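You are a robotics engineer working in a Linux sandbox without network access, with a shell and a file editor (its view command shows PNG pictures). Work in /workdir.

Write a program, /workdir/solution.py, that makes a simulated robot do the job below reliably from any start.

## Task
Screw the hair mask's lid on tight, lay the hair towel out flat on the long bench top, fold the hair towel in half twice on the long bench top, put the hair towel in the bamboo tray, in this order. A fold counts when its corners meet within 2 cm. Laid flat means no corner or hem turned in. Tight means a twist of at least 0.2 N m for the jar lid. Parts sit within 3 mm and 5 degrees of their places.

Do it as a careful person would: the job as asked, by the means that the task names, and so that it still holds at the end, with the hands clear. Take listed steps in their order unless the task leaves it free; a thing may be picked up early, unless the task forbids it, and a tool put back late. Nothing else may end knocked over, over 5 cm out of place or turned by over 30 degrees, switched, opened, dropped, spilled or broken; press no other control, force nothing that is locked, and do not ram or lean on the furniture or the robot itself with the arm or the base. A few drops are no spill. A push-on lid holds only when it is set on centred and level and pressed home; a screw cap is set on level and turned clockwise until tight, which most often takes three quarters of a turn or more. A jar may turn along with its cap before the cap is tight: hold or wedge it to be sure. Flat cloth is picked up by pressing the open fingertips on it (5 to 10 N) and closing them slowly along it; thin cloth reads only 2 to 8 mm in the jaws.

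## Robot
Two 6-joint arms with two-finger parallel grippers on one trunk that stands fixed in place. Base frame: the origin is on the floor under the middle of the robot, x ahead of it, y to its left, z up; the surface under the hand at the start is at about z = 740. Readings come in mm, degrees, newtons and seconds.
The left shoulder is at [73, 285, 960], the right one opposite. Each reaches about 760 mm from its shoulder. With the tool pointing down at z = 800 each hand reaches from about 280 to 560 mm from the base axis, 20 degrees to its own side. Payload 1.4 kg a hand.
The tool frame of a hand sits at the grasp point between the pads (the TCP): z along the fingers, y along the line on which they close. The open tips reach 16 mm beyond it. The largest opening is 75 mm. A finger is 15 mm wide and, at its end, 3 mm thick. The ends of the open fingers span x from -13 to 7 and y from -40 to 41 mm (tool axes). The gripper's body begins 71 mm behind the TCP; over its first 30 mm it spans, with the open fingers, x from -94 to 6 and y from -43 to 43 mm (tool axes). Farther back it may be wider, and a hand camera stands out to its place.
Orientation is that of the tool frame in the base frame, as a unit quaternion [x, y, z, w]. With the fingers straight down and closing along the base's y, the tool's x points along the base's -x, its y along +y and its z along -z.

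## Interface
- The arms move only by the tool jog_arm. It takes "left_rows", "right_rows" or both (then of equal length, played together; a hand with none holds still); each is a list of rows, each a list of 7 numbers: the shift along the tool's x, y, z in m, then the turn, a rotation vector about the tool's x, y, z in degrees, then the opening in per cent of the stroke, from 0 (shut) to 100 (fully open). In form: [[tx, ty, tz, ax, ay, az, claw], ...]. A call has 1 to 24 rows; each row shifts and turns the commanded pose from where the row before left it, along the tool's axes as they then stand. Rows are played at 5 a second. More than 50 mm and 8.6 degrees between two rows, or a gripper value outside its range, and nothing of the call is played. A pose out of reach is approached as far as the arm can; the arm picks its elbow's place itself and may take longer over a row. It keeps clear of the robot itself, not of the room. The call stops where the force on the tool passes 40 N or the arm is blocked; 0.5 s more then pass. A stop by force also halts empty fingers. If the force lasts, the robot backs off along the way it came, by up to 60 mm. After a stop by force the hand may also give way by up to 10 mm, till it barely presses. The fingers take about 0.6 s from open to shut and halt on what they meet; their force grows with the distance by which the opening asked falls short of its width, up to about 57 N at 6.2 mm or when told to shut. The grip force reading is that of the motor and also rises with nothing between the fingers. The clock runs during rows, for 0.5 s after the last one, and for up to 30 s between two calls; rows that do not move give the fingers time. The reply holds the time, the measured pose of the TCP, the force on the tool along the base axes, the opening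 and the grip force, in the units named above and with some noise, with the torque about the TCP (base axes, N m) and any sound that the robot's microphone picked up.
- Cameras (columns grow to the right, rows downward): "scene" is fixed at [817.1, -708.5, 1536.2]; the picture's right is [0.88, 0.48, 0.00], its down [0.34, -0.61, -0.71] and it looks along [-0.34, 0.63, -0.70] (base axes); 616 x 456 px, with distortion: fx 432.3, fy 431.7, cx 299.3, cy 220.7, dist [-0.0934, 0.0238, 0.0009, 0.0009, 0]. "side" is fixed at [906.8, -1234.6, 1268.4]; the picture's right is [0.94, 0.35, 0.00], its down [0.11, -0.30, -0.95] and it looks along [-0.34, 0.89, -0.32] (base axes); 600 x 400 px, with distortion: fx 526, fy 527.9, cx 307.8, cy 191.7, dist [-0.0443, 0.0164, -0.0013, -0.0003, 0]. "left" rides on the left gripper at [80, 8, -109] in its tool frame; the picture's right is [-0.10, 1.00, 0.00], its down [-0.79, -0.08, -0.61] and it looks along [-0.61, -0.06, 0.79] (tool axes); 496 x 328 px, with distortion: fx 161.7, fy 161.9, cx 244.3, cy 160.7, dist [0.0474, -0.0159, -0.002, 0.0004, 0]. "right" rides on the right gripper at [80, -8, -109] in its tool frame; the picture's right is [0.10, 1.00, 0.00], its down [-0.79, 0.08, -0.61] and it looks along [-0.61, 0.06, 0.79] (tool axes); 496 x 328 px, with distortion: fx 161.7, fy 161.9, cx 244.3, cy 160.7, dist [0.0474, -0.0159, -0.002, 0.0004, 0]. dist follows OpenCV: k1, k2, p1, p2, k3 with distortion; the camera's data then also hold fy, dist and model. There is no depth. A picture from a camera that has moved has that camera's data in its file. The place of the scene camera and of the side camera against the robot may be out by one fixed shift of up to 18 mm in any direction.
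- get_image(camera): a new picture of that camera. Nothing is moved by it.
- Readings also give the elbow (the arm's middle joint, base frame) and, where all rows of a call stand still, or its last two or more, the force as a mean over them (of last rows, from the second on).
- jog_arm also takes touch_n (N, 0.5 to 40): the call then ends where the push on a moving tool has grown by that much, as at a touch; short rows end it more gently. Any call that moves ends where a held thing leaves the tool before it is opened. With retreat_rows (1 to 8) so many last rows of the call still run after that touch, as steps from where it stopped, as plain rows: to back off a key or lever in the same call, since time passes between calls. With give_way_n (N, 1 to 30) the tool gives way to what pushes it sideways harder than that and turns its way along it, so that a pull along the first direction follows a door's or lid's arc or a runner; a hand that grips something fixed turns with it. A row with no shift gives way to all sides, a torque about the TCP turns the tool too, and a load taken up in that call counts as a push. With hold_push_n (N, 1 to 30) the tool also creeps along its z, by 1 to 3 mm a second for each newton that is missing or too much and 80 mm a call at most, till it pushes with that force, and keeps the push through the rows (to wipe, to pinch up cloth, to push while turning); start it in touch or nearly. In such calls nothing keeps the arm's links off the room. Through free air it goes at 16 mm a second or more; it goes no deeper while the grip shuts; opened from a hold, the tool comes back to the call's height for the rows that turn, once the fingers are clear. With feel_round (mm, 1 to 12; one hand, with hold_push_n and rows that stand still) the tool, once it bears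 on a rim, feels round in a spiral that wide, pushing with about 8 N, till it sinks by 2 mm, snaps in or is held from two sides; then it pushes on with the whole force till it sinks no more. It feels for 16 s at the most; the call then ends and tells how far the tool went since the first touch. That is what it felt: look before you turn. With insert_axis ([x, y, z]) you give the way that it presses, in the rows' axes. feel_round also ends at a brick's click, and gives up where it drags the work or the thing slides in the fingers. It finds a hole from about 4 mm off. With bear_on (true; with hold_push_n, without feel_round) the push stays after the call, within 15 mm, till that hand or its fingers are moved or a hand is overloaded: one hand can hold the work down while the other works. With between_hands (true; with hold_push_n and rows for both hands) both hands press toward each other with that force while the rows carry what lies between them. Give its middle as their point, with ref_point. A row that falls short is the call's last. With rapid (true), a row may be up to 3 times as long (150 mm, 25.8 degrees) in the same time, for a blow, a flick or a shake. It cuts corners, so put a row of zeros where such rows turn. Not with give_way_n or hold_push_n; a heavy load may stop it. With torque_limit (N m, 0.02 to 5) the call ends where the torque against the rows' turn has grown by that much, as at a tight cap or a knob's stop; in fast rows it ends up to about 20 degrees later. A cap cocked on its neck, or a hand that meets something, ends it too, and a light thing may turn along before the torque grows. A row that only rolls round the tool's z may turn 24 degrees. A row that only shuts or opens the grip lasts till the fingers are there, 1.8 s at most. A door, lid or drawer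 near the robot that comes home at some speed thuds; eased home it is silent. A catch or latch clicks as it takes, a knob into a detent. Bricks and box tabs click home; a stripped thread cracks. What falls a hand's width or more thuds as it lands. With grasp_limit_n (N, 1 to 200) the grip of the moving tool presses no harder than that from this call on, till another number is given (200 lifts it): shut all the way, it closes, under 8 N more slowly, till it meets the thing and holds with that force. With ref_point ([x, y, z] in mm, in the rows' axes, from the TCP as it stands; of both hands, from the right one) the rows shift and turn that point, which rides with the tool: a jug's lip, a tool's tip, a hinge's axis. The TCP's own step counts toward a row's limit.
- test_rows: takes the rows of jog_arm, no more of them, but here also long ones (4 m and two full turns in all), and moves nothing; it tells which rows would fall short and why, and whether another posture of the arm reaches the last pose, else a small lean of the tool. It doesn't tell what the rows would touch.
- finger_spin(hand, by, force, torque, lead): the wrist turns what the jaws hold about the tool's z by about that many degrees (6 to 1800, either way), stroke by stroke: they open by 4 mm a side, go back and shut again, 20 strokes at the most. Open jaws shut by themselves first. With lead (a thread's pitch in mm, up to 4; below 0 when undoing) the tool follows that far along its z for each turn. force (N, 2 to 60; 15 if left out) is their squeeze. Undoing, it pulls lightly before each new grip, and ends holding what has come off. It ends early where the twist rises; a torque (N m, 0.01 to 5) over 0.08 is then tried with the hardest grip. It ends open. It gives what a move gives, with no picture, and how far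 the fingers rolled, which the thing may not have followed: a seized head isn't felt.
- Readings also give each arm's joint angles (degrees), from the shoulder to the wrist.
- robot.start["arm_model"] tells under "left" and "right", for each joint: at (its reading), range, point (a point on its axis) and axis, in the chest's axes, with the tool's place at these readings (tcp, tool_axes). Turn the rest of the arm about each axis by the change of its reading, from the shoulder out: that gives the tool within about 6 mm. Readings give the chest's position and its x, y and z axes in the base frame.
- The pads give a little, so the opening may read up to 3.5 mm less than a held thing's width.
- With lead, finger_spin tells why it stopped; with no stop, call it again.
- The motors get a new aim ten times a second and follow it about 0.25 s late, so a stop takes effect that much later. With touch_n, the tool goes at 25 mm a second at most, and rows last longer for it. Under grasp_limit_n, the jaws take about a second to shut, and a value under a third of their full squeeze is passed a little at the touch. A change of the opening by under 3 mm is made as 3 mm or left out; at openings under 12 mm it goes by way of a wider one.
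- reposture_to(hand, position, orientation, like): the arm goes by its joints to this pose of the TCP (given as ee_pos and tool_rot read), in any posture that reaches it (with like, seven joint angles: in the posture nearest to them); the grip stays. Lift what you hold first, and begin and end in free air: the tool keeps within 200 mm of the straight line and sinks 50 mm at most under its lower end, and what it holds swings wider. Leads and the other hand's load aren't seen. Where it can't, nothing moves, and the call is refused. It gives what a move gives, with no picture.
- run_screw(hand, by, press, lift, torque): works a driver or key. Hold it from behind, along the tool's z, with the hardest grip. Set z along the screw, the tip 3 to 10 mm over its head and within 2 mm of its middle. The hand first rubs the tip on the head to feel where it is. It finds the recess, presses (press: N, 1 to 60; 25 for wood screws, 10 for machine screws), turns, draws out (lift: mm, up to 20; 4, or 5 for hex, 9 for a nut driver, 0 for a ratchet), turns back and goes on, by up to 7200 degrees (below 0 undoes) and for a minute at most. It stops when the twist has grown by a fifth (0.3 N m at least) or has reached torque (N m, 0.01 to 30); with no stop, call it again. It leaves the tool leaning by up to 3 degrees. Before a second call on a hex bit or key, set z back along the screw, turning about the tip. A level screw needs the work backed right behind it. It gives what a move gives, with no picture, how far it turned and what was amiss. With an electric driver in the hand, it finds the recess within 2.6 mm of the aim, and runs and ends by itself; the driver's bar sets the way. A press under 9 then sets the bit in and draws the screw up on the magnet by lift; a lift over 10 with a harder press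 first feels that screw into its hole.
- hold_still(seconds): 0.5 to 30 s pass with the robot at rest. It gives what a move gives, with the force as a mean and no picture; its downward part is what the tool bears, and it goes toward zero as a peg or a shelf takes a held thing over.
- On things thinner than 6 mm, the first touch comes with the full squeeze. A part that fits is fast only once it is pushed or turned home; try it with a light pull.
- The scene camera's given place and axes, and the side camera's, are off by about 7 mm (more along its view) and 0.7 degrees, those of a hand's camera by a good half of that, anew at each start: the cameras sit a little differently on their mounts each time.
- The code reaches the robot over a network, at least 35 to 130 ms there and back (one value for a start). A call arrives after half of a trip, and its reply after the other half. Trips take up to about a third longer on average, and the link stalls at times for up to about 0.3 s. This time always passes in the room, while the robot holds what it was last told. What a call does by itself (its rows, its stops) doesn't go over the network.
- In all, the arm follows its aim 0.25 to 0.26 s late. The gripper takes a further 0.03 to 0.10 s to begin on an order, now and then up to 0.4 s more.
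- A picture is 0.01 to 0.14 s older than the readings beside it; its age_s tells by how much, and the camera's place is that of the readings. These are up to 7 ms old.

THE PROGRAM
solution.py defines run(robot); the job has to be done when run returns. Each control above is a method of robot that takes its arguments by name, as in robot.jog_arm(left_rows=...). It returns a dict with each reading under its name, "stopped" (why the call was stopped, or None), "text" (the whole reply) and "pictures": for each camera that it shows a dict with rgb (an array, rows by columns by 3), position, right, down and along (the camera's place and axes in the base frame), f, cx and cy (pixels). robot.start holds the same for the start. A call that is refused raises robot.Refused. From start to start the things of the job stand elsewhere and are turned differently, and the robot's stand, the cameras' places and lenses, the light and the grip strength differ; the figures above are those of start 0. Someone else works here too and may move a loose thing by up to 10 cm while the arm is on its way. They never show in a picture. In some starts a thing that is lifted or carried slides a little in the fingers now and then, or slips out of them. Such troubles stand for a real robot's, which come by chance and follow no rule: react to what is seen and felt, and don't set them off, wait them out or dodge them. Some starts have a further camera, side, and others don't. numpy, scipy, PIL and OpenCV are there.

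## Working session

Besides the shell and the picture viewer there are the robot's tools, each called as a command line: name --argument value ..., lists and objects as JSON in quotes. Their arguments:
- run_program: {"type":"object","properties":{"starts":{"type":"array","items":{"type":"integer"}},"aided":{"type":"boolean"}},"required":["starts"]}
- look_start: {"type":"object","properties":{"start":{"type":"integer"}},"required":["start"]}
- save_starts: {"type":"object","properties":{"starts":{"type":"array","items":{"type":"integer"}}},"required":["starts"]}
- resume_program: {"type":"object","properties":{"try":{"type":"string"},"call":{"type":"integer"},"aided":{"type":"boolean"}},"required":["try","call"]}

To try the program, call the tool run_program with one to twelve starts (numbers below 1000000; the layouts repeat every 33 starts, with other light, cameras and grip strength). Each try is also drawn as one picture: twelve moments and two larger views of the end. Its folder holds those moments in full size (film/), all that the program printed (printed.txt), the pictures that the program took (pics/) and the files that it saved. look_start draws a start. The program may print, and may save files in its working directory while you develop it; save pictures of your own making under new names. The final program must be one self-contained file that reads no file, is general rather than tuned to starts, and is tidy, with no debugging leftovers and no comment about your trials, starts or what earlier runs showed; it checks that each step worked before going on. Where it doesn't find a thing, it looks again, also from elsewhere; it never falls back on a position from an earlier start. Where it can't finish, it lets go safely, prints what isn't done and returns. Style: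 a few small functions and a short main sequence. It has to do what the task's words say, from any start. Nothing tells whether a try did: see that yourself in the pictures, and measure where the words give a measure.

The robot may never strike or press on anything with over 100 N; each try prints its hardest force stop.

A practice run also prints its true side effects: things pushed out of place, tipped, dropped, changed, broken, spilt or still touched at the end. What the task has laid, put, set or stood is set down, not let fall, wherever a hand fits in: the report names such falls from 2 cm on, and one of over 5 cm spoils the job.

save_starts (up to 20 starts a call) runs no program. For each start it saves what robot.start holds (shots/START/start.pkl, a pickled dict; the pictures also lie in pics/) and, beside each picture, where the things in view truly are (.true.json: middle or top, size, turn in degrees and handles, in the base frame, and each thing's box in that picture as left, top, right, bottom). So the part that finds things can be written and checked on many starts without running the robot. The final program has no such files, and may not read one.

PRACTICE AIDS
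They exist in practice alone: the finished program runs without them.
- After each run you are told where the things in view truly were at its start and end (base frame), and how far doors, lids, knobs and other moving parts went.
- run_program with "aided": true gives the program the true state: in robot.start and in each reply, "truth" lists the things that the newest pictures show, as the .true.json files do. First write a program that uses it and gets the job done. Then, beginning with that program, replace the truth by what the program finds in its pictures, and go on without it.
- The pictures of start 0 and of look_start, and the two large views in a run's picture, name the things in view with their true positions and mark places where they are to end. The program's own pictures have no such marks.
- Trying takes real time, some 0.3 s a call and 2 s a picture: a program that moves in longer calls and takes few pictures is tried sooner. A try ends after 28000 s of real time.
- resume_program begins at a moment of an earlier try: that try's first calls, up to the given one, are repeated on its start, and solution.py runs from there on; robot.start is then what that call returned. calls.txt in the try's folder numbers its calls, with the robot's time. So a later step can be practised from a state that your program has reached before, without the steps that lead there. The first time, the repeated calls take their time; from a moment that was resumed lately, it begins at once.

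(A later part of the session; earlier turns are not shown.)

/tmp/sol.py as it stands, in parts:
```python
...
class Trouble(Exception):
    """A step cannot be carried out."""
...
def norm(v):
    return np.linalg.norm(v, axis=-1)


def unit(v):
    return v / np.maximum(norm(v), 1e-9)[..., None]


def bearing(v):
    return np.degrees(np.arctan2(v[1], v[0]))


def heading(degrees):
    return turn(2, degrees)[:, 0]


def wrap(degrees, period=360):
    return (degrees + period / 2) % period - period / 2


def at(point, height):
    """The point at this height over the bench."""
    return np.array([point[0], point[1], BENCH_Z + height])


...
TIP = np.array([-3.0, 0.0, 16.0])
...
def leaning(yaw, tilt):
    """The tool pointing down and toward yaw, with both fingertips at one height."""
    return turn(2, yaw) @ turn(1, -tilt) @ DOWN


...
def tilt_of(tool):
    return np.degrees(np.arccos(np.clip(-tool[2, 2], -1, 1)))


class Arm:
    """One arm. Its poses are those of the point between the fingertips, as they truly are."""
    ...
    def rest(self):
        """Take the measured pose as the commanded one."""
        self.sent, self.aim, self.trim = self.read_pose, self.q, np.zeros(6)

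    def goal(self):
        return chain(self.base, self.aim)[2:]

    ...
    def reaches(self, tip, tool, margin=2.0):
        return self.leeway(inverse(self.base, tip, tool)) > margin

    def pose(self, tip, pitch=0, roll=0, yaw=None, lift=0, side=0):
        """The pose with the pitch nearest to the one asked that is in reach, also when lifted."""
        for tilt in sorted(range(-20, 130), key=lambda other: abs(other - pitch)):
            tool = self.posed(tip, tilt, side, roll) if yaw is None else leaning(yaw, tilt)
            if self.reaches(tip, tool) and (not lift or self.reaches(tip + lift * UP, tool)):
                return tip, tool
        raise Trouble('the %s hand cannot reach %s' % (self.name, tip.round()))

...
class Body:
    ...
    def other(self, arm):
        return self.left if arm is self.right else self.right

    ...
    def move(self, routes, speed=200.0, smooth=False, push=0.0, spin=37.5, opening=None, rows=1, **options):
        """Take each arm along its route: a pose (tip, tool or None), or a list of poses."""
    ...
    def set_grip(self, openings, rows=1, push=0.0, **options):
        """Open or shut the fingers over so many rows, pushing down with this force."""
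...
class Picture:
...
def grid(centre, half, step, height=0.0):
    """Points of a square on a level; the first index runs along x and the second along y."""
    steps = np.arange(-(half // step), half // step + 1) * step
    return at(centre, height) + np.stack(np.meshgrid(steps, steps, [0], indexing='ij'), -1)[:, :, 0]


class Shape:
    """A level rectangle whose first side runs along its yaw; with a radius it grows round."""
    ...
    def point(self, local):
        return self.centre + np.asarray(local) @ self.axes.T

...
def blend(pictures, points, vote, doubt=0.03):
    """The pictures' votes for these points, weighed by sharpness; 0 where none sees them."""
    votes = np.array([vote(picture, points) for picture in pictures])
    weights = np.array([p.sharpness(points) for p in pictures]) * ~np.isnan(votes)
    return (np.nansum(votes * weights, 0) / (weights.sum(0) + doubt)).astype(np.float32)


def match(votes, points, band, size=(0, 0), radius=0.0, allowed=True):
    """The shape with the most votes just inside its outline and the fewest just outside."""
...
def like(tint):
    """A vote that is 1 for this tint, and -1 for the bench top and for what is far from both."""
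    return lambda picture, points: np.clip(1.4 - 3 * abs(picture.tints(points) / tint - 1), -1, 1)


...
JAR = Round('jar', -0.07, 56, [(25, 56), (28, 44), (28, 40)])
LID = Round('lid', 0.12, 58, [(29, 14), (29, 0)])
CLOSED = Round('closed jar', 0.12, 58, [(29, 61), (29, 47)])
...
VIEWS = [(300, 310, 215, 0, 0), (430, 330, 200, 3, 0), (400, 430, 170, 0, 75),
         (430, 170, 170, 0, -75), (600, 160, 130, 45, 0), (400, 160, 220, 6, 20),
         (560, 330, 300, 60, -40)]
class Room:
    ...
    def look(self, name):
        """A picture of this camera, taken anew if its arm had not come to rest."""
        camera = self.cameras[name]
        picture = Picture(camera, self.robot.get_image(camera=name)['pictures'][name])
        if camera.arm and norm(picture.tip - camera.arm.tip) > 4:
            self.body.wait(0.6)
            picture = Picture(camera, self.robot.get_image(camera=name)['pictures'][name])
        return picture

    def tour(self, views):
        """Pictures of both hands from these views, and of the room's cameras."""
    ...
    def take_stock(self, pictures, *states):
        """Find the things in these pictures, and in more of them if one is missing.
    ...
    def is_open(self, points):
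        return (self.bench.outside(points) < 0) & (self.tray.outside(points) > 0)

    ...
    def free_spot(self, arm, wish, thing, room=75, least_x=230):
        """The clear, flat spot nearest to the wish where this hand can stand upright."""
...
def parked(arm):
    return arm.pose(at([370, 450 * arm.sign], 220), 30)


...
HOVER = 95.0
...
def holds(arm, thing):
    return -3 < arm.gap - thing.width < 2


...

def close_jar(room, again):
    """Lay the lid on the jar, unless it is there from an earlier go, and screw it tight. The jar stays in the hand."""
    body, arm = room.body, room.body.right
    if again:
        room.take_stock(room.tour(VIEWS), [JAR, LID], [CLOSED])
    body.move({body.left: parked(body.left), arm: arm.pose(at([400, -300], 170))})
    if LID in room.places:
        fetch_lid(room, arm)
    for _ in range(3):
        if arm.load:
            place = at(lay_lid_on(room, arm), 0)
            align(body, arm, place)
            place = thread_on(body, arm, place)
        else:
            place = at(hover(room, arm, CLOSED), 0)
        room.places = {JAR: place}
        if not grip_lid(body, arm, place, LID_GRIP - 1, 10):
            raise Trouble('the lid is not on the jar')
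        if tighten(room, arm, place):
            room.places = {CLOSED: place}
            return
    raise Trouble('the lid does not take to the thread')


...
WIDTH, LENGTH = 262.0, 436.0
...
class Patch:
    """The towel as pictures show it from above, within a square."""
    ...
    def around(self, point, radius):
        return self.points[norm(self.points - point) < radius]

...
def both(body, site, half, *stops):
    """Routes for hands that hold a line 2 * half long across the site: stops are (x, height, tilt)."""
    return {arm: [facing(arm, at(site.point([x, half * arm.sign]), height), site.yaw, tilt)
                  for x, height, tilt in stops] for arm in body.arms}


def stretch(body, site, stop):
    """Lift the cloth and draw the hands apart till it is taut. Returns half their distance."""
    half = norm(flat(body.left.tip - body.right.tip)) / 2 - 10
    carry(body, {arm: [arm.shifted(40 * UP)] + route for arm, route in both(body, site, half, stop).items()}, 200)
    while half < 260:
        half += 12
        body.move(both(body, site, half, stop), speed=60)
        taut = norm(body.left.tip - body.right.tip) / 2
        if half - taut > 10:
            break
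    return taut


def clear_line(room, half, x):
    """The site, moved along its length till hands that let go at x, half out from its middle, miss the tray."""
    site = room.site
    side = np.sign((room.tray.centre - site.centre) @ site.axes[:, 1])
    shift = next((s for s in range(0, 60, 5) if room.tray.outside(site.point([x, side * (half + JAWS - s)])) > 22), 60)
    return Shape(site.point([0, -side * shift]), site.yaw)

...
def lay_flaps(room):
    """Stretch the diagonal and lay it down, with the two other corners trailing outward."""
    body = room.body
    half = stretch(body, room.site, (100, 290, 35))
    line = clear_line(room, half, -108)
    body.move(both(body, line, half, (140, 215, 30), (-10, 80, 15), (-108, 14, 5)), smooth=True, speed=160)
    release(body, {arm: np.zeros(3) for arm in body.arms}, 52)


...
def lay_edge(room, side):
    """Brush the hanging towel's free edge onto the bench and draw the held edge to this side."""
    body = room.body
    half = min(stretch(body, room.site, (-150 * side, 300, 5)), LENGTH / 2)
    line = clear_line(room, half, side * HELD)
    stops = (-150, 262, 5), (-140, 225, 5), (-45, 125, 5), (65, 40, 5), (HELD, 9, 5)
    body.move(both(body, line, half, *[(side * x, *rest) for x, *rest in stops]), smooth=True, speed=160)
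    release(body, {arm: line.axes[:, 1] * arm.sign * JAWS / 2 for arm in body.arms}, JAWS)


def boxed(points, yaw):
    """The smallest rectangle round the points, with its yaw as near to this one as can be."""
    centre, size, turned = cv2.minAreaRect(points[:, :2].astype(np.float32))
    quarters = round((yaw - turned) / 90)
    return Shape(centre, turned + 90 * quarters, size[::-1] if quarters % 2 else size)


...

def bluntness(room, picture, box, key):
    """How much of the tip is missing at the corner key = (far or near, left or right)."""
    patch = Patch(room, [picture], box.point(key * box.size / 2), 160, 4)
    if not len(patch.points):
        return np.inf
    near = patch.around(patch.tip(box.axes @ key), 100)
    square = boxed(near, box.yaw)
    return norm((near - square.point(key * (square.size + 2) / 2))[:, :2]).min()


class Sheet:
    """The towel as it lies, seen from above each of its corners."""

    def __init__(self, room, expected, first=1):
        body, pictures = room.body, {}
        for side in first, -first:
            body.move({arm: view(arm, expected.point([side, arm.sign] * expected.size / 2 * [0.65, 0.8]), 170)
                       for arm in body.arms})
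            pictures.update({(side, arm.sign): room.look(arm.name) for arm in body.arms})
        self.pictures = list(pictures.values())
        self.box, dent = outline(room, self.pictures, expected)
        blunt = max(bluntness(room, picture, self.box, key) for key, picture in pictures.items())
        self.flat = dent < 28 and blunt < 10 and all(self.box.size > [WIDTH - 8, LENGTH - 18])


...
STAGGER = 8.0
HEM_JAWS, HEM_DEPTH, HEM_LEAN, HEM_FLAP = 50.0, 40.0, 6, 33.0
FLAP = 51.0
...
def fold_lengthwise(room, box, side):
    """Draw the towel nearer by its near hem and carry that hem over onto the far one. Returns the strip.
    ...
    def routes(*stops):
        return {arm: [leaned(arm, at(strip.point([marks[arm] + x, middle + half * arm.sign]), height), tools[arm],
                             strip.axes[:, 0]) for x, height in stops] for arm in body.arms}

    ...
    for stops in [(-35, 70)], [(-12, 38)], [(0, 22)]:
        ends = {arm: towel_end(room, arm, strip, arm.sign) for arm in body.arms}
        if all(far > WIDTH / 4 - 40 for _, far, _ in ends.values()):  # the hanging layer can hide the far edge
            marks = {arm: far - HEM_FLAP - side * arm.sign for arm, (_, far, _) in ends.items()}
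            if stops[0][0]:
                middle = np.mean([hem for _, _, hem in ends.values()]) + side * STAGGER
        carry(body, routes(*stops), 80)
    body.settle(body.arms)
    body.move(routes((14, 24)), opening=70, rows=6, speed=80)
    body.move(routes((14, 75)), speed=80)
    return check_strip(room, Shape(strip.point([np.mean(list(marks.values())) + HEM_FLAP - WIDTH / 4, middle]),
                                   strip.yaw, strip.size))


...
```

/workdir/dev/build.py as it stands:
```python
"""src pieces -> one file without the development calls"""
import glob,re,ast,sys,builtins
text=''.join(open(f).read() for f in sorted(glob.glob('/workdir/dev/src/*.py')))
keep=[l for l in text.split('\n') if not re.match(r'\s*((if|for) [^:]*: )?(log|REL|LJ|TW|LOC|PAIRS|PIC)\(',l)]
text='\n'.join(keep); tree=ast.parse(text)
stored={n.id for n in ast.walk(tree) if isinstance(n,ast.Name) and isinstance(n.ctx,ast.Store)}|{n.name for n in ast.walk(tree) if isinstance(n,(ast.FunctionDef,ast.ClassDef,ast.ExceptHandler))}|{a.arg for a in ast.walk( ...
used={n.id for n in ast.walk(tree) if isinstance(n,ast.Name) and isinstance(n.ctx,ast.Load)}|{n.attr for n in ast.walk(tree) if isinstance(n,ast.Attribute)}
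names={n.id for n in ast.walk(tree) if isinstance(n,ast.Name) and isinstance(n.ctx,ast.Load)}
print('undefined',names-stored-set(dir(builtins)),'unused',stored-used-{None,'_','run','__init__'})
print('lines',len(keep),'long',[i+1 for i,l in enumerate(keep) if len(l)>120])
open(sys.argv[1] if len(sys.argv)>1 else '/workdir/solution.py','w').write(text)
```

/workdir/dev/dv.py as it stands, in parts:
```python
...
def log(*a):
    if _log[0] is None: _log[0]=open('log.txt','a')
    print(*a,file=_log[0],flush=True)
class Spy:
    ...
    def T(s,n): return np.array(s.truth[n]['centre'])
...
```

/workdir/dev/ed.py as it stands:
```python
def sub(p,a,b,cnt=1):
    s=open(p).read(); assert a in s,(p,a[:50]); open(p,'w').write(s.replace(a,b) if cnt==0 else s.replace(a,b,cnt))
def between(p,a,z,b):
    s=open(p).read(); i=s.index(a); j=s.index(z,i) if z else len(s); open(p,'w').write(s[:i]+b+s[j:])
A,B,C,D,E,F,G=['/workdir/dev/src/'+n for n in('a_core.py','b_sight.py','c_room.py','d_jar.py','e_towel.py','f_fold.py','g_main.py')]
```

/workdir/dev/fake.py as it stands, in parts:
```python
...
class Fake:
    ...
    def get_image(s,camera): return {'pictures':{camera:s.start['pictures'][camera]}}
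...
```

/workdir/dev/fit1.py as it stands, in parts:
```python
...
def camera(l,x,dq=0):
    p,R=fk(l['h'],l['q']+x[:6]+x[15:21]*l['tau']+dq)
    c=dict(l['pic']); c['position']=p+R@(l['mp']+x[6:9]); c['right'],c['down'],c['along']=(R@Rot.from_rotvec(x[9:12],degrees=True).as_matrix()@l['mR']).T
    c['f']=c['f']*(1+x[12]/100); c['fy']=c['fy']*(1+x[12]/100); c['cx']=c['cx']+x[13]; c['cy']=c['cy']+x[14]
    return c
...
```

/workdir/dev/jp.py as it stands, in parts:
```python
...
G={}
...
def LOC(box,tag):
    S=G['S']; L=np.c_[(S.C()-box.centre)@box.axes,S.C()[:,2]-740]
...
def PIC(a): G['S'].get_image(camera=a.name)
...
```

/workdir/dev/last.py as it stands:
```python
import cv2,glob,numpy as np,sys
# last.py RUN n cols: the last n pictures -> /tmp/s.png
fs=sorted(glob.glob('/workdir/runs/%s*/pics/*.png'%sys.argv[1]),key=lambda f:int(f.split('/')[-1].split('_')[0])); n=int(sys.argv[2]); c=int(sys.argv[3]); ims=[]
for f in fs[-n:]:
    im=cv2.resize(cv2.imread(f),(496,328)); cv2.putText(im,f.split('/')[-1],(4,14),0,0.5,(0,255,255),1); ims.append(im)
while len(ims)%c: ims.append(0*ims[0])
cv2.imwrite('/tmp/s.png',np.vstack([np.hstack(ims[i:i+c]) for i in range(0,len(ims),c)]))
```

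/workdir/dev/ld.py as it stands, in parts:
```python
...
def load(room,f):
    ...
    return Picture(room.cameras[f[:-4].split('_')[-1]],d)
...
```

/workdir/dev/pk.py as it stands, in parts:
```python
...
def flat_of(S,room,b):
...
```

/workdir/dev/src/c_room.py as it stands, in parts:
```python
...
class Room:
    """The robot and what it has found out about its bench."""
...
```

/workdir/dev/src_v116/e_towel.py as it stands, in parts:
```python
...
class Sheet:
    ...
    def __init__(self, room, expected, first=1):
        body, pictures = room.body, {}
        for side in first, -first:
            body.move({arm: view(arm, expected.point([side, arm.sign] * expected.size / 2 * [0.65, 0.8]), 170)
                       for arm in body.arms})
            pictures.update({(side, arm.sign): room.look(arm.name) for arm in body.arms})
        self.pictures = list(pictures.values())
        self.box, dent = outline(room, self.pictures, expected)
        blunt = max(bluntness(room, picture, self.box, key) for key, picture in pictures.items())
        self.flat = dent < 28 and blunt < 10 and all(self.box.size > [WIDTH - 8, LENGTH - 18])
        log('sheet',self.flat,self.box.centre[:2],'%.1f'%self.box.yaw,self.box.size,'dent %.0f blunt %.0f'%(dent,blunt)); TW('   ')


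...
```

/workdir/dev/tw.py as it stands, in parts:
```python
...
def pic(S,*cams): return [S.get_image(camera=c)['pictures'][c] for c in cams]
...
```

```bash
cd /workdir; awk '/^FLAT 573/{f=1} /^FLAT 761/{exit} f' runs/116_start100/log.txt | grep -v sway | tail -32 | cut -c1-170; python - <<'EOF'
import glob,json,re,numpy as np
calls=[l.split() for l in open('/workdir/runs/116_start100/calls.txt') if l[0].isdigit()]
img=[int(c[0]) for c in calls if c[-1]=='get_image']
fs=sorted(glob.glob('/workdir/runs/116_start100/pics/*.json'),key=lambda f:int(f.split('/')[-1].split('_')[0]))
fs=[f for f in fs if 'true' not in f]
print(len(img),len(fs))
fs=fs[len(fs)-len(img):]
for n,f in zip(img,fs):
    if 735<n<830:
        d=json.load(open(f)); print(n,f.split('/')[-1],np.round(d.get('position')),np.round(d.get('along'),2))
EOF
```

```text
end left [528. -46.] [518.8 -69. ] corner 1 off [19. 10.] z 3
pinch [('left', 6.6, 23)]
diagonal [671 t1025 r2014] towel (571,85,91) (510,127,257) (720,-191,242) (639,-250,267) 0.38 top 293.0
flaps [675 t1034 r2045] towel (492,39,3) (328,51,3) (546,-272,13) (393,-368,4) 0.55 top 30.0
sheet False [ 426.6 -156.2] 9.6 [216.9 463.9] dent 86 blunt 9
    [681 t1039 r2052] towel (492,39,3) (328,51,3) (546,-272,13) (393,-368,4) 0.55 top 30.0
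hem 0.88 12
hem end left [344.6  38.1] corner 1 off [-16.6  12.9] z 3
hem end right [ 531.1 -259.8] corner 2 off [ 14.9 -12.2] z 13
hem end left [344.6  38.1] corner 1 off [-16.6  12.9] z 3
hem end right [ 549.1 -251.8] corner 2 off [ -3.1 -20.2] z 13
pinch [('left', 9.0, 2), ('right', 6.2, 1)]
edge [699 t1064 r2129] towel (316,86,181) (301,13,267) (399,-310,314) (433,-297,65) 0.22 top 317.0
released [703 t1074 r2153] towel (426,138,3) (523,96,8) (650,-239,10) (457,-285,3) 0.71 top 43.0
sheet False [490. -69.] 14.7 [242.  421.4] dent 92 blunt 25
    [709 t1078 r2159] towel (426,138,3) (523,96,8) (650,-239,10) (457,-285,3) 0.71 top 43.0
hem 0.93 -20
hem end left [429. 107.] corner 0 off [-3. 31.] z 3
hem end right [ 431. -267.] corner 3 off [ 26. -18.] z 3
pinch [('left', 4.8, 2), ('right', 8.5, 1)]
edge [725 t1102 r2191] towel (566,124,278) (569,152,78) (775,-214,130) (711,-215,288) 0.18 top 312.0
released [729 t1112 r2207] towel (287,66,3) (538,141,3) (655,-277,10) (471,-319,12) 0.92 top 23.0
sheet False [ 485.9 -105.1] 21.2 [267.7 453.3] dent 36 blunt 18
    [735 t1117 r2213] towel (287,66,3) (538,141,3) (655,-277,10) (471,-319,12) 0.92 top 23.0
hem 0.99 0
hem end left [538.9 111.3] corner 1 off [-0.9 29.7] z 3
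hem end right [ 655.5 -257.7] corner 2 off [ -0.5 -19.3] z 10
pinch [('left', 5.2, 8), ('right', 5.9, 27)]
edge [751 t1141 r2259] towel (272,64,88) (299,34,281) (422,-320,282) (408,-338,75) 0.23 top 312.0
released [755 t1151 r2288] towel (288,74,3) (531,159,3) (675,-254,5) (421,-341,3) 1.0 top 9.0
sheet True [479.7 -96.7] 20.0 [288.4 442.9] dent 19 blunt 6
    [761 t1156 r2295] towel (288,74,3) (531,159,3) (675,-254,5) (421,-341,3) 1.0 top 9.0
358 362
737 792_left.json [439. 156. 963.] [ 0.67 -0.38 -0.64]
738 793_right.json [ 501. -266.  932.] [ 0.91  0.09 -0.41]
757 813_left.json [ 402.  153. 1012.] [ 0.66 -0.4  -0.63]
758 814_right.json [ 460. -258. 1046.] [ 0.92  0.12 -0.37]
760 816_left.json [ 312.   86. 1034.] [ 0.39 -0.49 -0.78]
761 817_right.json [ 397. -298. 1069.] [ 0.73  0.03 -0.69]
763 819_left.json [269. 121. 916.] [ 0.21 -0.6  -0.77]
764 820_right.json [ 401. -252.  952.] [ 0.42 -0.55 -0.73]
778 834_left.json [270. 119. 917.] [ 0.22 -0.61 -0.77]
779 835_right.json [ 399. -254.  952.] [ 0.42 -0.55 -0.72]
793 849_left.json [268. 121. 917.] [ 0.22 -0.6  -0.77]
794 850_right.json [ 398. -254.  953.] [ 0.42 -0.54 -0.72]
808 865_left.json [267. 119. 915.] [ 0.22 -0.6  -0.77]
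809 866_right.json [ 397. -253.  953.] [ 0.42 -0.54 -0.72]
827 884_left.json [ 339.  332. 1065.] [ 0.67 -0.05 -0.74]
828 885_right.json [ 342. -327. 1067.] [ 0.68 -0.03 -0.74]
```

```bash
cd /workdir/dev; cat > _e.py <<'EOF'
from ed import *
sub(F,"50.0, 40.0, 6, 33.0","50.0, 38.0, 9, 36.0")
sub(F,"""    body.move(routes((14, 24)), opening=70, rows=6, speed=80)
    LOC(strip,'opened')
    body.move(routes((14, 75)), speed=80)
""","""    body.move(routes((-9, 24)), opening=44, rows=5, speed=80)  # the front finger hardly moves, so it drags nothing
    LOC(strip,'opened'); PIC(body.left); PIC(body.right)
    body.move(routes((-9, 75)), speed=60)
""")
sub(E,"""        if half - taut > 10:
            break
    return taut
""",'''        if half - taut > 10:
            break
    body.move(both(body, site, taut, stop), speed=60)
    return taut


def lower(body, line, half, *stops):
    """Take the taut cloth down along these stops, easing the pull if it stops the arms."""
    if not any(body.move(both(body, line, half - ease, *stops), smooth=True, speed=160) for ease in (0, 4, 8, 12)):
        raise Trouble('a hand met something')
''')
sub(E,"body.move(both(body, line, half, (140, 215, 30), (-10, 80, 15), (-108, 14, 5)), smooth=True, speed=160)","lower(body, line, half, (140, 215, 30), (-10, 80, 15), (-108, 14, 5))")
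sub(E,"body.move(both(body, line, half, *[(side * x, *rest) for x, *rest in stops]), smooth=True, speed=160)","lower(body, line, half, *[(side * x, *rest) for x, *rest in stops])")
between(E,"def bluntness(","class Sheet:",'''def corner(room, picture, box, key):
    """The towel's tip at the corner key = (far or near, left or right), and how much of that tip is missing."""
    patch = Patch(room, [picture], box.point(key * box.size / 2), 160, 4)
    if not len(patch.points):
        return box.centre, np.inf
    tip = patch.tip(box.axes @ key)
    near = patch.around(tip, 100)
    square = boxed(near, box.yaw)
    return tip, norm((near - square.point(key * (square.size + 2) / 2))[:, :2]).min()


''')
sub(E,"""        blunt = max(bluntness(room, picture, self.box, key) for key, picture in pictures.items())
        self.flat = dent < 28 and blunt < 10 and all(self.box.size > [WIDTH - 8, LENGTH - 18])
""","""        corners = {key: corner(room, picture, self.box, key) for key, picture in pictures.items()}
        blunt = max(missing for _, missing in corners.values())
        narrowest = min(norm(corners[1, end][0] - corners[-1, end][0]) for end in (1, -1))
        self.flat = dent < 28 and blunt < 10 and narrowest > WIDTH - 16 and all(self.box.size > [WIDTH - 8, LENGTH - 18])
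""")
sub(E,"'dent %.0f blunt %.0f'%(dent,blunt))","'dent %.0f blunt %.0f narrowest %.0f'%(dent,blunt,narrowest))")
sub(E,"self.flat = dent < 28 and blunt < 10 and narrowest > WIDTH - 16 and all(self.box.size > [WIDTH - 8, LENGTH - 18])","""whole = narrowest > WIDTH - 16 and all(self.box.size > [WIDTH - 8, LENGTH - 18])
        self.flat = whole and dent < 28 and blunt < 10""")
sub(C,"""            picture = Picture(camera, self.robot.get_image(camera=name)['pictures'][name])
        return picture
""","""            picture = Picture(camera, self.robot.get_image(camera=name)['pictures'][name])
        if camera.arm and norm(camera.arm.tip - camera.arm.goal()[0]) > 24:
            log('   ASTRAY',name,camera.arm.tip - camera.arm.goal()[0])
            camera.arm.rest()  # the robot's commanded pose is no longer the one reckoned here
        return picture
""")
EOF
python _e.py; grep -n "def between" -A6 ed.py; python build.py /tmp/sol.py
cat > ../solution.py <<'EOF'
import sys; sys.path.insert(0,'/workdir/dev')
from pk import *
@guard
def run(S,room,b):
    box=flat_of(S,room,b); Sheet(room,box,-1)
    strip=fold_lengthwise(room,box,1)
EOF
```

```text
3:def between(p,a,z,b):
4-    s=open(p).read(); i=s.index(a); j=s.index(z,i) if z else len(s); open(p,'w').write(s[:i]+b+s[j:])
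5-A,B,C,D,E,F,G=['/workdir/dev/src/'+n for n in('a_core.py','b_sight.py','c_room.py','d_jar.py','e_towel.py','f_fold.py','g_main.py')]
undefined set() unused set()
lines 1851 long []
```

resume_program --try "runs/051_start13" --call 82 --aided true

```text
start 13: the program ran to its end; ended at 169 s after 44 calls; force stops 1, the hardest at 40 N; side effects: none; picture: runs/117_start13/film.png
truly, at the start (base frame, mm): hair mask jar middle [363.0, -487.0, 768.0], turned 156.0 degrees; jar lid middle [368.0, -353.0, 753.0], turned -7.0 degrees; hair towel middle [632.0, -355.0, 760.0], its own corners [[559.0, -262.0, 743.0], [686.0, -261.0, 743.0], [757.0, -326.0, 752.0], [597.0, -461.0, 750.0]], 28% lying open; long bench top top [635.0, 135.0, 740.0], turned -90.0 degrees; towel basket top [472.0, 290.0, 745.0], turned -104.0 degrees; jar board middle [343.0, -277.0, 744.0], turned -111.0 degrees; bamboo tray middle [472.0, 290.0, 755.0], turned -104.0 degrees
truly, at the end (base frame, mm): hair mask jar middle [363.0, -487.0, 768.0], turned 156.0 degrees; jar lid middle [368.0, -354.0, 753.0], turned -7.0 degrees; hair towel middle [532.0, -124.0, 746.0], its own corners [[530.0, 99.0, 753.0], [537.0, 98.0, 743.0], [656.0, -315.0, 743.0], [656.0, -299.0, 756.0]], 52% lying open; long bench top top [635.0, 135.0, 740.0], turned -90.0 degrees; towel basket top [472.0, 290.0, 745.0], turned -104.0 degrees; jar board middle [343.0, -277.0, 744.0], turned -111.0 degrees; bamboo tray middle [472.0, 290.0, 755.0], turned -104.0 degrees
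```

```bash
cd /workdir; grep -v sway runs/117_start13/log.txt | cut -c1-200; python dev/last.py 117 4 2
```

```text
sheet True [ 543.7 -127.5] 16.3 [280.  443.7] dent 17 blunt 9 narrowest 259
    [11 t134 r11] towel (371,57,3) (626,115,3) (726,-303,8) (481,-365,3) 0.99 top 11.0
  first [-143.  124.  208.] [-127.  136. -218.]
    before [14] (-131,219,3) (131,214,3) (126,-216,8) (-126,-217,3) top 11.0 tips [-120.  202.   44.   50.] [-120. -202.   55.   50.]
   STOP 20 stopped in row 2 (right hand): the force on the tool passed its limit at 40 N (t
pinch [('left', 8.5, 6), ('right', 2.6, 6)]
    pinched [22] (-114,216,5) (114,217,3) (126,-217,5) (-109,-207,2) top 17.0 tips [-120.  189.    1.    8.] [-107. -192.    2.    3.]
  dest [-49.  86. 216.] [ -36.  106. -215.]
    up [26] (-29,215,107) (94,218,3) (105,-211,3) (-37,-203,107) top 120.0 tips [-35. 192. 105.   4.] [ -34. -188.  110.    3.]
  dest [-50.  87. 217.] [ -24.  107. -215.]
    up [29] (17,220,72) (94,218,3) (105,-211,3) (30,-196,66) top 81.0 tips [ 12. 199.  69.   4.] [  32. -181.   69.    3.]
  dest [-46.  87. 219.] [ -25.  107. -206.]
    up [32] (40,220,40) (94,218,3) (105,-211,3) (54,-195,35) top 49.0 tips [ 35. 199.  36.   4.] [  56. -180.   37.    3.]
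    over [37] (54,222,24) (95,218,3) (112,-210,3) (68,-196,21) top 37.0 tips [ 49. 201.  21.   4.] [  70. -184.   25.    3.]
    opened [38] (61,217,39) (94,219,3) (111,-211,3) (65,-191,41) top 41.0 tips [ 41. 206.  19.  44.] [  61. -186.   18.   44.]
    risen [41] (89,221,13) (95,219,3) (111,-211,3) (114,-195,16) top 25.0 tips [ 42. 203.  71.  44.] [  61. -186.   68.   44.]
  strip end left -77 55 hem 208 width 132
  strip end right -48 91 hem -220 width 139
    the first fold [44] (57,212,13) (64,210,3) (79,-220,3) (83,-204,16) top 25.0 tips [ -0. 187. 149.  44.] [  -7. -187.  146.   44.]
    PAIRS 01 7 23 16 | 03 417 12 430 | all 433 open 0.52
```

View /tmp/s.png

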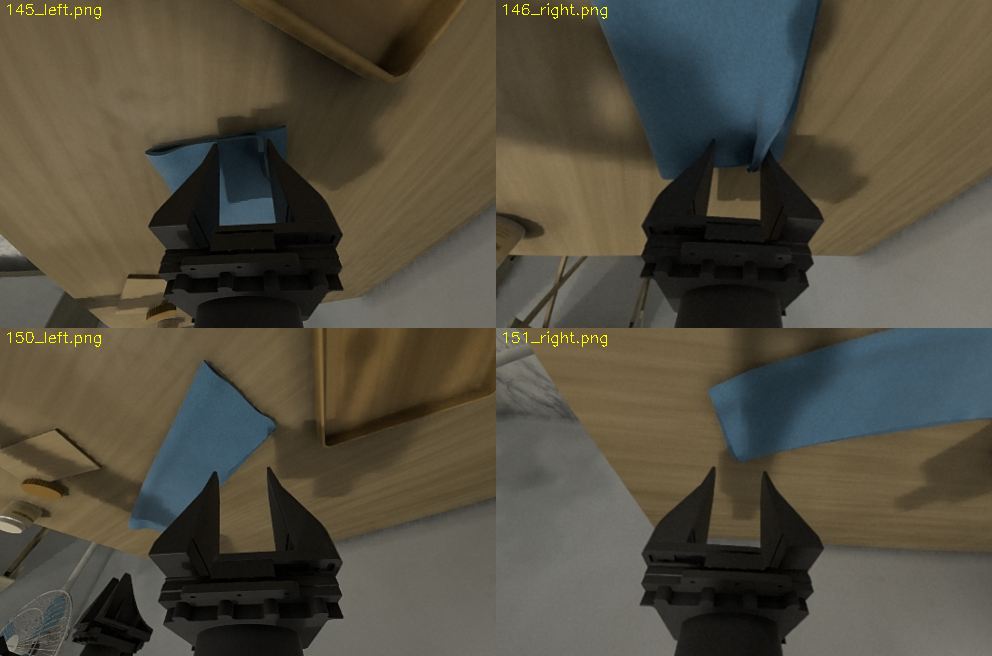

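```bash
cd /workdir/dev; cat > _e.py <<'EOF'
from ed import *
sub(F,"50.0, 38.0, 9, 36.0","50.0, 38.0, 6, 37.0")
sub(F,"LOC(strip,'opened'); PIC(body.left); PIC(body.right)","LOC(strip,'opened')")
sub(D,'''def close_jar(room, again):''','''def find_fallen(room, pictures, near, half):
    """The closed jar on its side: the middle of its body, and the yaw toward its lid."""
    points = grid(near, half, 3, 36)
    white, brown = (blend(pictures, points, like(thing.tint)) for thing in (JAR, LID))
    score, jar = match(white, points, 12, radius=26, allowed=room.is_open(points))
    lid = points[(brown > 0) & (norm(points - jar.centre) < 52)]
    log('fallen %.2f'%score,len(lid),jar.centre,G['S'].T('hair mask jar'),len(lid) and bearing(lid.mean(0)-jar.centre),bearing(G['S'].T('jar lid')-G['S'].T('hair mask jar')))
    if score < 0.4 or len(lid) < 20:
        raise Trouble('the jar or its lid cannot be found')
    return Shape(jar.centre, bearing(lid.mean(0) - jar.centre))


def stand_up(room, arm, pictures):
    """Lay the fallen jar in line with the arm, then tip it onto its foot."""
    def holding(point, height, pitch, yaw):
        tool = arm.pose(at(point, height - 16), pitch, yaw=yaw, lift=25)[1]
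        return at(point, height) + tool @ TIP, tool

    def shift(opening, *stops):
        body.set_grip({arm: 0}, 5)
        log('  shift',arm.gap,arm.tip,G['S'].T('hair mask jar'))
        if not holds(arm, JAR):
            raise Trouble('the fallen jar cannot be gripped')
        body.move({arm: [holding(*stop) for stop in stops]}, speed=80)
        body.set_grip({arm: opening}, 5)

    body, jar, arm.grip = room.body, find_fallen(room, pictures, room.bench.centre, 780), 75
    body.move({body.other(arm): parked(body.other(arm))})
    for _ in range(3):
        outward = bearing(jar.centre - arm.base)
        yaw = outward + wrap(jar.yaw - outward, 180)
        body.move({arm: arm.pose(at(jar.centre, HOVER + 10), yaw=yaw)})
        jar = find_fallen(room, [room.look(arm.name)], jar.centre, 140)
    spot = room.free_spot(arm, [320, -150], None, 100, 300)
    line, tilt = bearing(spot - arm.base), tilt_of(holding(jar.centre, 30, 0, yaw)[1])
    before, after = (-20, 48) if abs(wrap(jar.yaw - yaw)) < 90 else (48, -20)
    body.move({arm: [arm.pose(at(jar.centre, 75), yaw=yaw), holding(jar.centre, 30, tilt, yaw)]}, speed=100)
    shift(66, (jar.centre, 52, tilt, yaw), (spot, 52, tilt, line), (spot, 28, tilt, line))
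    body.move({arm: holding(spot, 28, before, line)})
    shift(75, (spot, 52, before, line), (spot, 52, after, line), (spot, 32, after, line))
    body.move({arm: arm.pose(at(spot, HOVER + 20), max(after, 0))}, speed=100)


def look_for_jar(room, *states):
    """Find the round things anew. A jar that has fallen over is stood up first."""
    pictures = room.tour(VIEWS)
    try:
        room.take_stock(pictures, *states)
    except Trouble:
        room.places = {}
        if not (room.tray and room.board and room.heap):
            raise
        stand_up(room, room.body.right, pictures)
        room.take_stock(room.tour(VIEWS), *states)


def close_jar(room, again):''')
sub(D,"""        room.take_stock(room.tour(VIEWS), [JAR, LID], [CLOSED])""","""        look_for_jar(room, [JAR, LID], [CLOSED])""")
sub(D,"""    if again:
        room.take_stock(room.tour(VIEWS), [CLOSED])""","""    if again:
        look_for_jar(room, [CLOSED])""")
EOF
python _e.py; python build.py /tmp/sol.py; cat > /tmp/t.py <<'EOF'
import sys; sys.path.insert(0,'/tmp')
from sol import *
a=Arm('right')
for r in 280,300,320,340,360,380,400:
    p=a.base+r*heading(30); out=[]
    for h in 12,36,61:
        ok=[t for t in range(-20,61) if a.reaches(at(p,h),leaning(30,t))]; out.append((min(ok),max(ok)))
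    print(r,out)
EOF
python /tmp/t.py; grep -n "def guard" -A22 *.py | cut -c1-200 | head -40; grep -n "^def \|^from\|^import\|^G=" jp.py tw.py | cut -c1-140
```

```text
undefined set() unused set()
lines 1905 long []
280 [(-20, 40), (-20, 41), (-20, 43)]
300 [(-20, 45), (-20, 46), (-20, 48)]
320 [(-20, 52), (-20, 51), (-20, 52)]
340 [(-20, 59), (-20, 58), (-20, 58)]
360 [(-20, 60), (-20, 60), (-20, 60)]
380 [(-20, 60), (-20, 60), (-19, 60)]
400 [(-18, 60), (-17, 60), (-15, 60)]
tw.py:37:def guard(job):
tw.py-38-    def run(robot):
tw.py-39-        try: job(*boot(robot))
tw.py-40-        except Exception:
tw.py-41-            import traceback; log('ERROR',*[l.strip()[-90:] for l in traceback.format_exc().split('\n') if 'File' in l or ': ' in l][-4:])
tw.py-42-    return run
tw.py-43-def runno(): return int(os.getcwd().split('/')[-1].split('_')[0])
tw.py-44-def cbox(S,yaw):
tw.py-45-    C=S.C(); return boxed(C,yaw)
tw.py-46-def pairs(S,box,tag):
tw.py-47-    """long-fold corner offsets in the box's frame: top minus bottom"""
tw.py-48-    C=S.C(); out=[]
tw.py-49-    for i,j in ((0,1),(2,3)):
tw.py-50-        lo,hi=sorted((i,j),key=lambda k:C[k,2]); out.append('%s z%.0f'%(((C[hi]-C[lo])@box.axes).round(),C[hi,2]-740))
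tw.py-51-    t=S.truth['hair towel']; log(tag,'[%d]'%S.n,*out,'open',t['lies_open'],'top',t['top_z']-740)
tw.py-52-def side_places(room,box,v):
tw.py-53-    """pinch places on the short hems, v from the middle, by each hand's own picture"""
tw.py-54-    b=room.body; out={}
tw.py-55-    b.move({a:view(a,box.point([0,200*a.sign]),200) for a in b.arms})
tw.py-56-    for a in b.arms:
tw.py-57-        pt=Patch(room,[room.look(a.name)],box.point([0,200*a.sign]),200,4)
tw.py-58-        L=(pt.points-box.centre)@box.axes; end=L[:,1]*a.sign; m=end>np.percentile(end,99)-60
tw.py-59-        lo,hi=L[m,0].min(),L[m,0].max(); mid=(lo+hi)/2; u=end[abs(L[:,0]-mid-v)<10].max()
jp.py:1:from dv import *
jp.py:2:import dv
jp.py:4:G={}
jp.py:5:def ERR(t,s): return None if s is None or s is False else (s-G['S'].T(N[t]))[:2]
jp.py:6:def REL(tag,a,t):
jp.py:9:def LJ(tag,a,more=''):
jp.py:13:def NEAR(p):
jp.py:15:def TW(tag): G['S'].tw(tag)
jp.py:18:def LOC(box,tag):
jp.py:21:def PAIRS(box):
jp.py:23:def PIC(a): G['S'].get_image(camera=a.name)
jp.py:24:def TRAYERR(t):
jp.py:28:def state(S,box,tag):
tw.py:1:from jp import *
tw.py:2:import copy
tw.py:3:def P(*x): return np.array(x,float)
tw.py:4:def boot(robot,fresh=False):
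tw.py:21:def save(room):
tw.py:25:def pic(S,*cams): return [S.get_image(camera=c)['pictures'][c] for c in cams]
tw.py:26:def ends(S):
tw.py:30:def tpinch(b,T,opening=37,push=7,rows=8,h=50):
tw.py:37:def guard(job):
tw.py:43:def runno(): return int(os.getcwd().split('/')[-1].split('_')[0])
tw.py:44:def cbox(S,yaw):
tw.py:46:def pairs(S,box,tag):
tw.py:52:def side_places(room,box,v):
tw.py:64:def tsheet(S,yaw=15):
tw.py:67:def way(b,box,half,yaw,*stops):
tw.py:69:def loc(S,box,tag):
tw.py:71:def rolled(a,p,yaw,pitch=0): return a.pose(p,pitch,np.clip(wrap(yaw-bearing(p-a.base)),-100,100))
tw.py:72:def way(b,box,half,yaw,*stops):
tw.py:74:def end_corners(room,a,box):
tw.py:83:def rolled(a,p,yaw,pitch=0):
tw.py:91:def way(b,box,half,*stops):
tw.py:93:def swung(b,box,half,tools,*stops):
tw.py:105:def swing1(a,box,tool,axis,*stops):
tw.py:117:def strip_box(S):
tw.py:120:def seen(room,a,box,tag=''):
tw.py:124:def leaned(arm, point, tool, toward, least=0):
tw.py:129:def low_look(S,room,box,tag):
```

```bash
cd /workdir/dev; sed -n 1,25p tw.py | cut -c1-240; sed -n 1,10p dv.py | cut -c1-240; sed -i 's/room.free_spot(arm, \[320, -150\], None, 100, 300)/room.free_spot(arm, [365, -130], None, 100, 300)/' src/d_jar.py
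```

```text
from jp import *
import copy
def P(*x): return np.array(x,float)
def boot(robot,fresh=False):
    """Room, from a cached survey where there is one"""
    S=Spy(robot); G['S']=S
    f='/workdir/dev/cache/%d.pkl'%startno()
    if not S.start.get('pictures') or 'left' not in S.start['pictures'] or 'right' not in S.start['pictures'] or 'left_ee_pos' not in S.start:
        r=S.hold_still(seconds=0.5); S.start=dict(r,pictures={c:S.get_image(camera=c)['pictures'][c] for c in ('scene','left','right')})
    room=Room(S)
    if os.path.exists(f) and not fresh:
        D=pickle.load(open(f,'rb'))
        for a in room.body.arms: a.offset=D['off'][a.name]
        room.body.update(room.body.reply)
        for a in room.body.arms: a.rest()
        for n,c in room.cameras.items(): c.error,c.wood,c.light=D['cam'][n]
        for k in('bench','tray','board','heap'): setattr(room,k,Shape(*D[k]))
    else:
        room.survey(); save(room)
    return S,room,room.body
def save(room):
    D=dict(off={a.name:a.offset for a in room.body.arms},cam={n:(c.error,c.wood,c.light) for n,c in room.cameras.items()})
    for k in('bench','tray','board','heap'): s=getattr(room,k); D[k]=(s.centre,s.yaw,s.size,s.height)
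    pickle.dump(D,open('/workdir/dev/cache/%d.pkl'%startno(),'wb'))
def pic(S,*cams): return [S.get_image(camera=c)['pictures'][c] for c in cams]
"""development harness: loads src pieces, logs to a file, keeps truth"""
import glob,os,sys,time,pickle
for _f in sorted(glob.glob('/workdir/dev/src/*.py')):
    exec(compile(open(_f).read(),_f,'exec'))
np.set_printoptions(precision=1,suppress=True,linewidth=220)
def startno(): return int(os.getcwd().split('start')[-1].split('_')[0])
_log=[None]
def log(*a):
    if _log[0] is None: _log[0]=open('log.txt','a')
    print(*a,file=_log[0],flush=True)
```

```bash
cd /workdir; cat > solution.py <<'EOF'
import sys; sys.path.insert(0,'/workdir/dev')
from pk import *
ts=Room.take_stock; kept=[]
def first(room,pictures,*states):
    Room.take_stock=ts; kept.extend(pictures); ts(room,pictures,[])
Room.take_stock=first
@guard
def run(S,room,b):
    G['b']=b
    stand_up(room,b.right,kept or room.tour(VIEWS)); pic(S,'right','scene'); LJ('stood',b.right)
    close_jar(room,1); LJ('closed',b.right); log('END',S.n)
EOF
rm -f dev/cache/110.pkl
```

```text
(no output)
```

resume_program --try "runs/116_start110" --call 112 --aided true

```text
start 110: the program ran to its end; ended at 228 s after 36 calls; force stops 0; side effects: mask jar is still touched; picture: runs/118_start110/film.png
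truly, at the start (base frame, mm): hair mask jar middle [474.0, -156.0, 768.0], turned -115.0 degrees; jar lid middle [480.0, -275.0, 747.0], turned 86.0 degrees; hair towel middle [653.0, -370.0, 760.0], its own corners [[598.0, -269.0, 743.0], [722.0, -289.0, 743.0], [768.0, -333.0, 756.0], [550.0, -402.0, 745.0]], 28% lying open; long bench top top [635.0, 135.0, 740.0], turned -90.0 degrees; towel basket top [463.0, 317.0, 745.0], turned -100.0 degrees; jar board middle [354.0, -330.0, 744.0], turned -111.0 degrees; bamboo tray middle [463.0, 317.0, 755.0], turned -100.0 degrees
truly, at the end (base frame, mm): hair mask jar middle [433.0, -214.0, 768.0], turned 33.0 degrees; jar lid middle [451.0, -232.0, 769.0], turned -139.0 degrees; hair towel middle [653.0, -370.0, 760.0], its own corners [[598.0, -269.0, 743.0], [722.0, -289.0, 743.0], [768.0, -333.0, 756.0], [550.0, -402.0, 745.0]], 28% lying open; long bench top top [635.0, 135.0, 740.0], turned -90.0 degrees; towel basket top [463.0, 317.0, 745.0], turned -100.0 degrees; jar board middle [354.0, -330.0, 744.0], turned -111.0 degrees; bamboo tray middle [463.0, 317.0, 755.0], turned -100.0 degrees
```

```bash
cd /workdir; grep -v sway runs/118_start110/log.txt | cut -c1-200
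```

```text
fallen 0.57 43 [ 420.  -204.6  776. ] [ 432. -214.  768.] -45.945389104464226 -45.0
fallen 0.86 27 [ 420.  -201.6  776. ] [ 432. -214.  768.] -50.334730505513996 -45.0
fallen 0.84 25 [ 420.  -201.6  776. ] [ 432. -214.  768.] -57.49112138734697 -45.0
fallen 0.88 27 [ 420.  -204.6  776. ] [ 432. -214.  768.] -56.54417393067402 -45.0
  shift 59.4 [ 425.3 -205.7  758.4] [ 433. -214.  768.]
ERROR File "solution.py", line 10, in run File "/workdir/dev/src/d_jar.py", line 311, in stand_up File "/workdir/dev/src/d_jar.py", line 296, in shift dv.Trouble: the fallen jar cannot be gripped
```

```bash
cd /workdir/dev; cat > _e.py <<'EOF'
from ed import *
sub(D,"(norm(points - jar.centre) < 52)]","(norm(points - jar.centre) < 66)]")
sub(D,"    return Shape(jar.centre, bearing(lid.mean(0) - jar.centre))","    way = unit(lid.mean(0) - jar.centre)\n    return Shape(jar.centre + 11 * way, bearing(way))")
sub(D,"""        if not holds(arm, JAR):
            raise Trouble('the fallen""","""        if arm.gap < 45:
            raise Trouble('the fallen""")
EOF
python _e.py
```

```text
(no output)
```

resume_program --try "runs/116_start110" --call 112 --aided true

```text
start 110: the program ran to its end; ended at 268 s after 69 calls; force stops 0; side effects: none; picture: runs/119_start110/film.png
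truly, at the start (base frame, mm): hair mask jar middle [474.0, -156.0, 768.0], turned -115.0 degrees; jar lid middle [480.0, -275.0, 747.0], turned 86.0 degrees; hair towel middle [653.0, -370.0, 760.0], its own corners [[598.0, -269.0, 743.0], [722.0, -289.0, 743.0], [768.0, -333.0, 756.0], [550.0, -402.0, 745.0]], 28% lying open; long bench top top [635.0, 135.0, 740.0], turned -90.0 degrees; towel basket top [463.0, 317.0, 745.0], turned -100.0 degrees; jar board middle [354.0, -330.0, 744.0], turned -111.0 degrees; bamboo tray middle [463.0, 317.0, 755.0], turned -100.0 degrees
truly, at the end (base frame, mm): hair mask jar middle [349.0, -138.0, 768.0], turned 28.0 degrees; jar lid middle [349.0, -138.0, 794.0], turned -139.0 degrees; hair towel middle [653.0, -370.0, 760.0], its own corners [[598.0, -269.0, 743.0], [722.0, -289.0, 743.0], [768.0, -333.0, 756.0], [550.0, -402.0, 745.0]], 28% lying open; long bench top top [635.0, 135.0, 740.0], turned -90.0 degrees; towel basket top [463.0, 317.0, 745.0], turned -100.0 degrees; jar board middle [354.0, -330.0, 744.0], turned -111.0 degrees; bamboo tray middle [463.0, 317.0, 755.0], turned -100.0 degrees
```

```bash
cd /workdir; grep -v sway runs/119_start110/log.txt | cut -c1-200
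```

```text
fallen 0.59 54 [ 423.  -204.6  776. ] [ 432. -214.  768.] -45.05300255612283 -45.0
fallen 0.75 85 [ 418.7 -200.4  776. ] [ 432. -214.  768.] -43.95537506240563 -45.0
fallen 0.82 85 [ 420.6 -202.1  776. ] [ 432. -214.  768.] -45.08555859172521 -45.0
fallen 0.81 88 [ 419.4 -203.8  776. ] [ 432. -214.  768.] -43.18339207665434 -45.0
  shift 54.9 [ 433.2 -212.   757.7] [ 434. -212.  768.]
  shift 55.5 [ 361.2 -128.8  756.5] [ 368. -129.  768.]
stood [45] lid-jar [ 0.  0. 26.] tilts 0 0 yaws -139.0 28.0 jar-tip [-12.5  -9.7] tip [ 361.5 -128.3  117.8] roll 0.5 Tz 0.04 gap 75.0 
ERROR File "/workdir/dev/src/d_jar.py", line 345, in close_jar File "/workdir/dev/src/d_jar.py", line 48, in hover File "/workdir/dev/src/d_jar.py", line 20, in round_grasp KeyError: <dv.Round object 
```

```bash
cd /workdir; for d in runs/063_* runs/078_* runs/106_* runs/112_* runs/116_*; do echo -n "${d#runs/} "; grep -oE '\[[0-9]+ t[0-9]+ r[0-9]+\]' $d/log.txt | sed -n '1p;$p' | tr '\n' ' '; grep END $d/log.txt | tr '\n' ' '; stat -c '%w|%y' $d/log.txt | sed -E 's/[0-9-]{10} ([0-9:]{8})[^|]*/\1/g'; done
```

```text
063_start40 [159 t236 r354] [489 t742 r1576] END 584 t 893 04:32:18|05:03:12
063_start41 [174 t258 r401] [835 t1345 r2994] END 948 t 1525 04:32:27|05:28:12
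063_start42 [190 t250 r401] [1426 t2031 r4806] END 1430 t 2039 04:32:16|05:51:29
063_start44 [154 t227 r369] [285 t425 r821] END 386 t 594 04:32:26|04:52:22
063_start45 [126 t170 r225] [258 t325 r454] END 262 t 340 04:32:27|04:39:04
063_start47 [185 t252 r388] [463 t685 r1443] END 571 t 852 04:32:23|05:00:58
078_start48 [191 t279 r395] [267 t413 r709] END 387 t 616 08:09:15|08:31:11
078_start50 [129 t168 r225] [303 t434 r522] END 307 t 445 08:09:13|08:18:04
078_start52 [187 t267 r375] [308 t473 r867] END 412 t 657 08:09:14|08:32:28
078_start54 [166 t266 r368] [240 t400 r680] END 371 t 620 08:09:14|08:31:01
106_start50 [184 t267 r488] [361 t545 r1585] END 449 t 681 11:52:25|12:24:50
106_start61 [221 t304 r567] [326 t478 r1201] END 434 t 655 11:52:26|12:23:57
106_start68 [184 t278 r491] [570 t890 r2739] END 656 t 1027 11:52:25|12:45:05
106_start69 [179 t270 r470] [475 t799 r2271] END 560 t 943 11:52:19|12:40:35
106_start73 [197 t283 r526] [413 t631 r1849] END 501 t 776 11:52:24|12:30:36
112_start53 [157 t260 r461] [602 t962 r1709] END 698 t 1115 13:44:33|14:17:42
112_start59 [159 t244 r448] [589 t942 r1734] END 680 t 1089 13:44:32|14:18:28
112_start61 [198 t270 r487] [1344 t2155 r4467] END 1429 t 2294 13:44:32|15:04:38
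112_start69 [172 t264 r471] [433 t696 r1255] END 525 t 839 13:44:31|14:10:20
116_start100 [198 t286 r348] [1399 t2142 r4374] END 1490 t 2278 15:27:48|16:45:06
116_start110 [112 t172 r195] [574 t822 r1043] END 578 t 840 15:27:45|15:45:18
```

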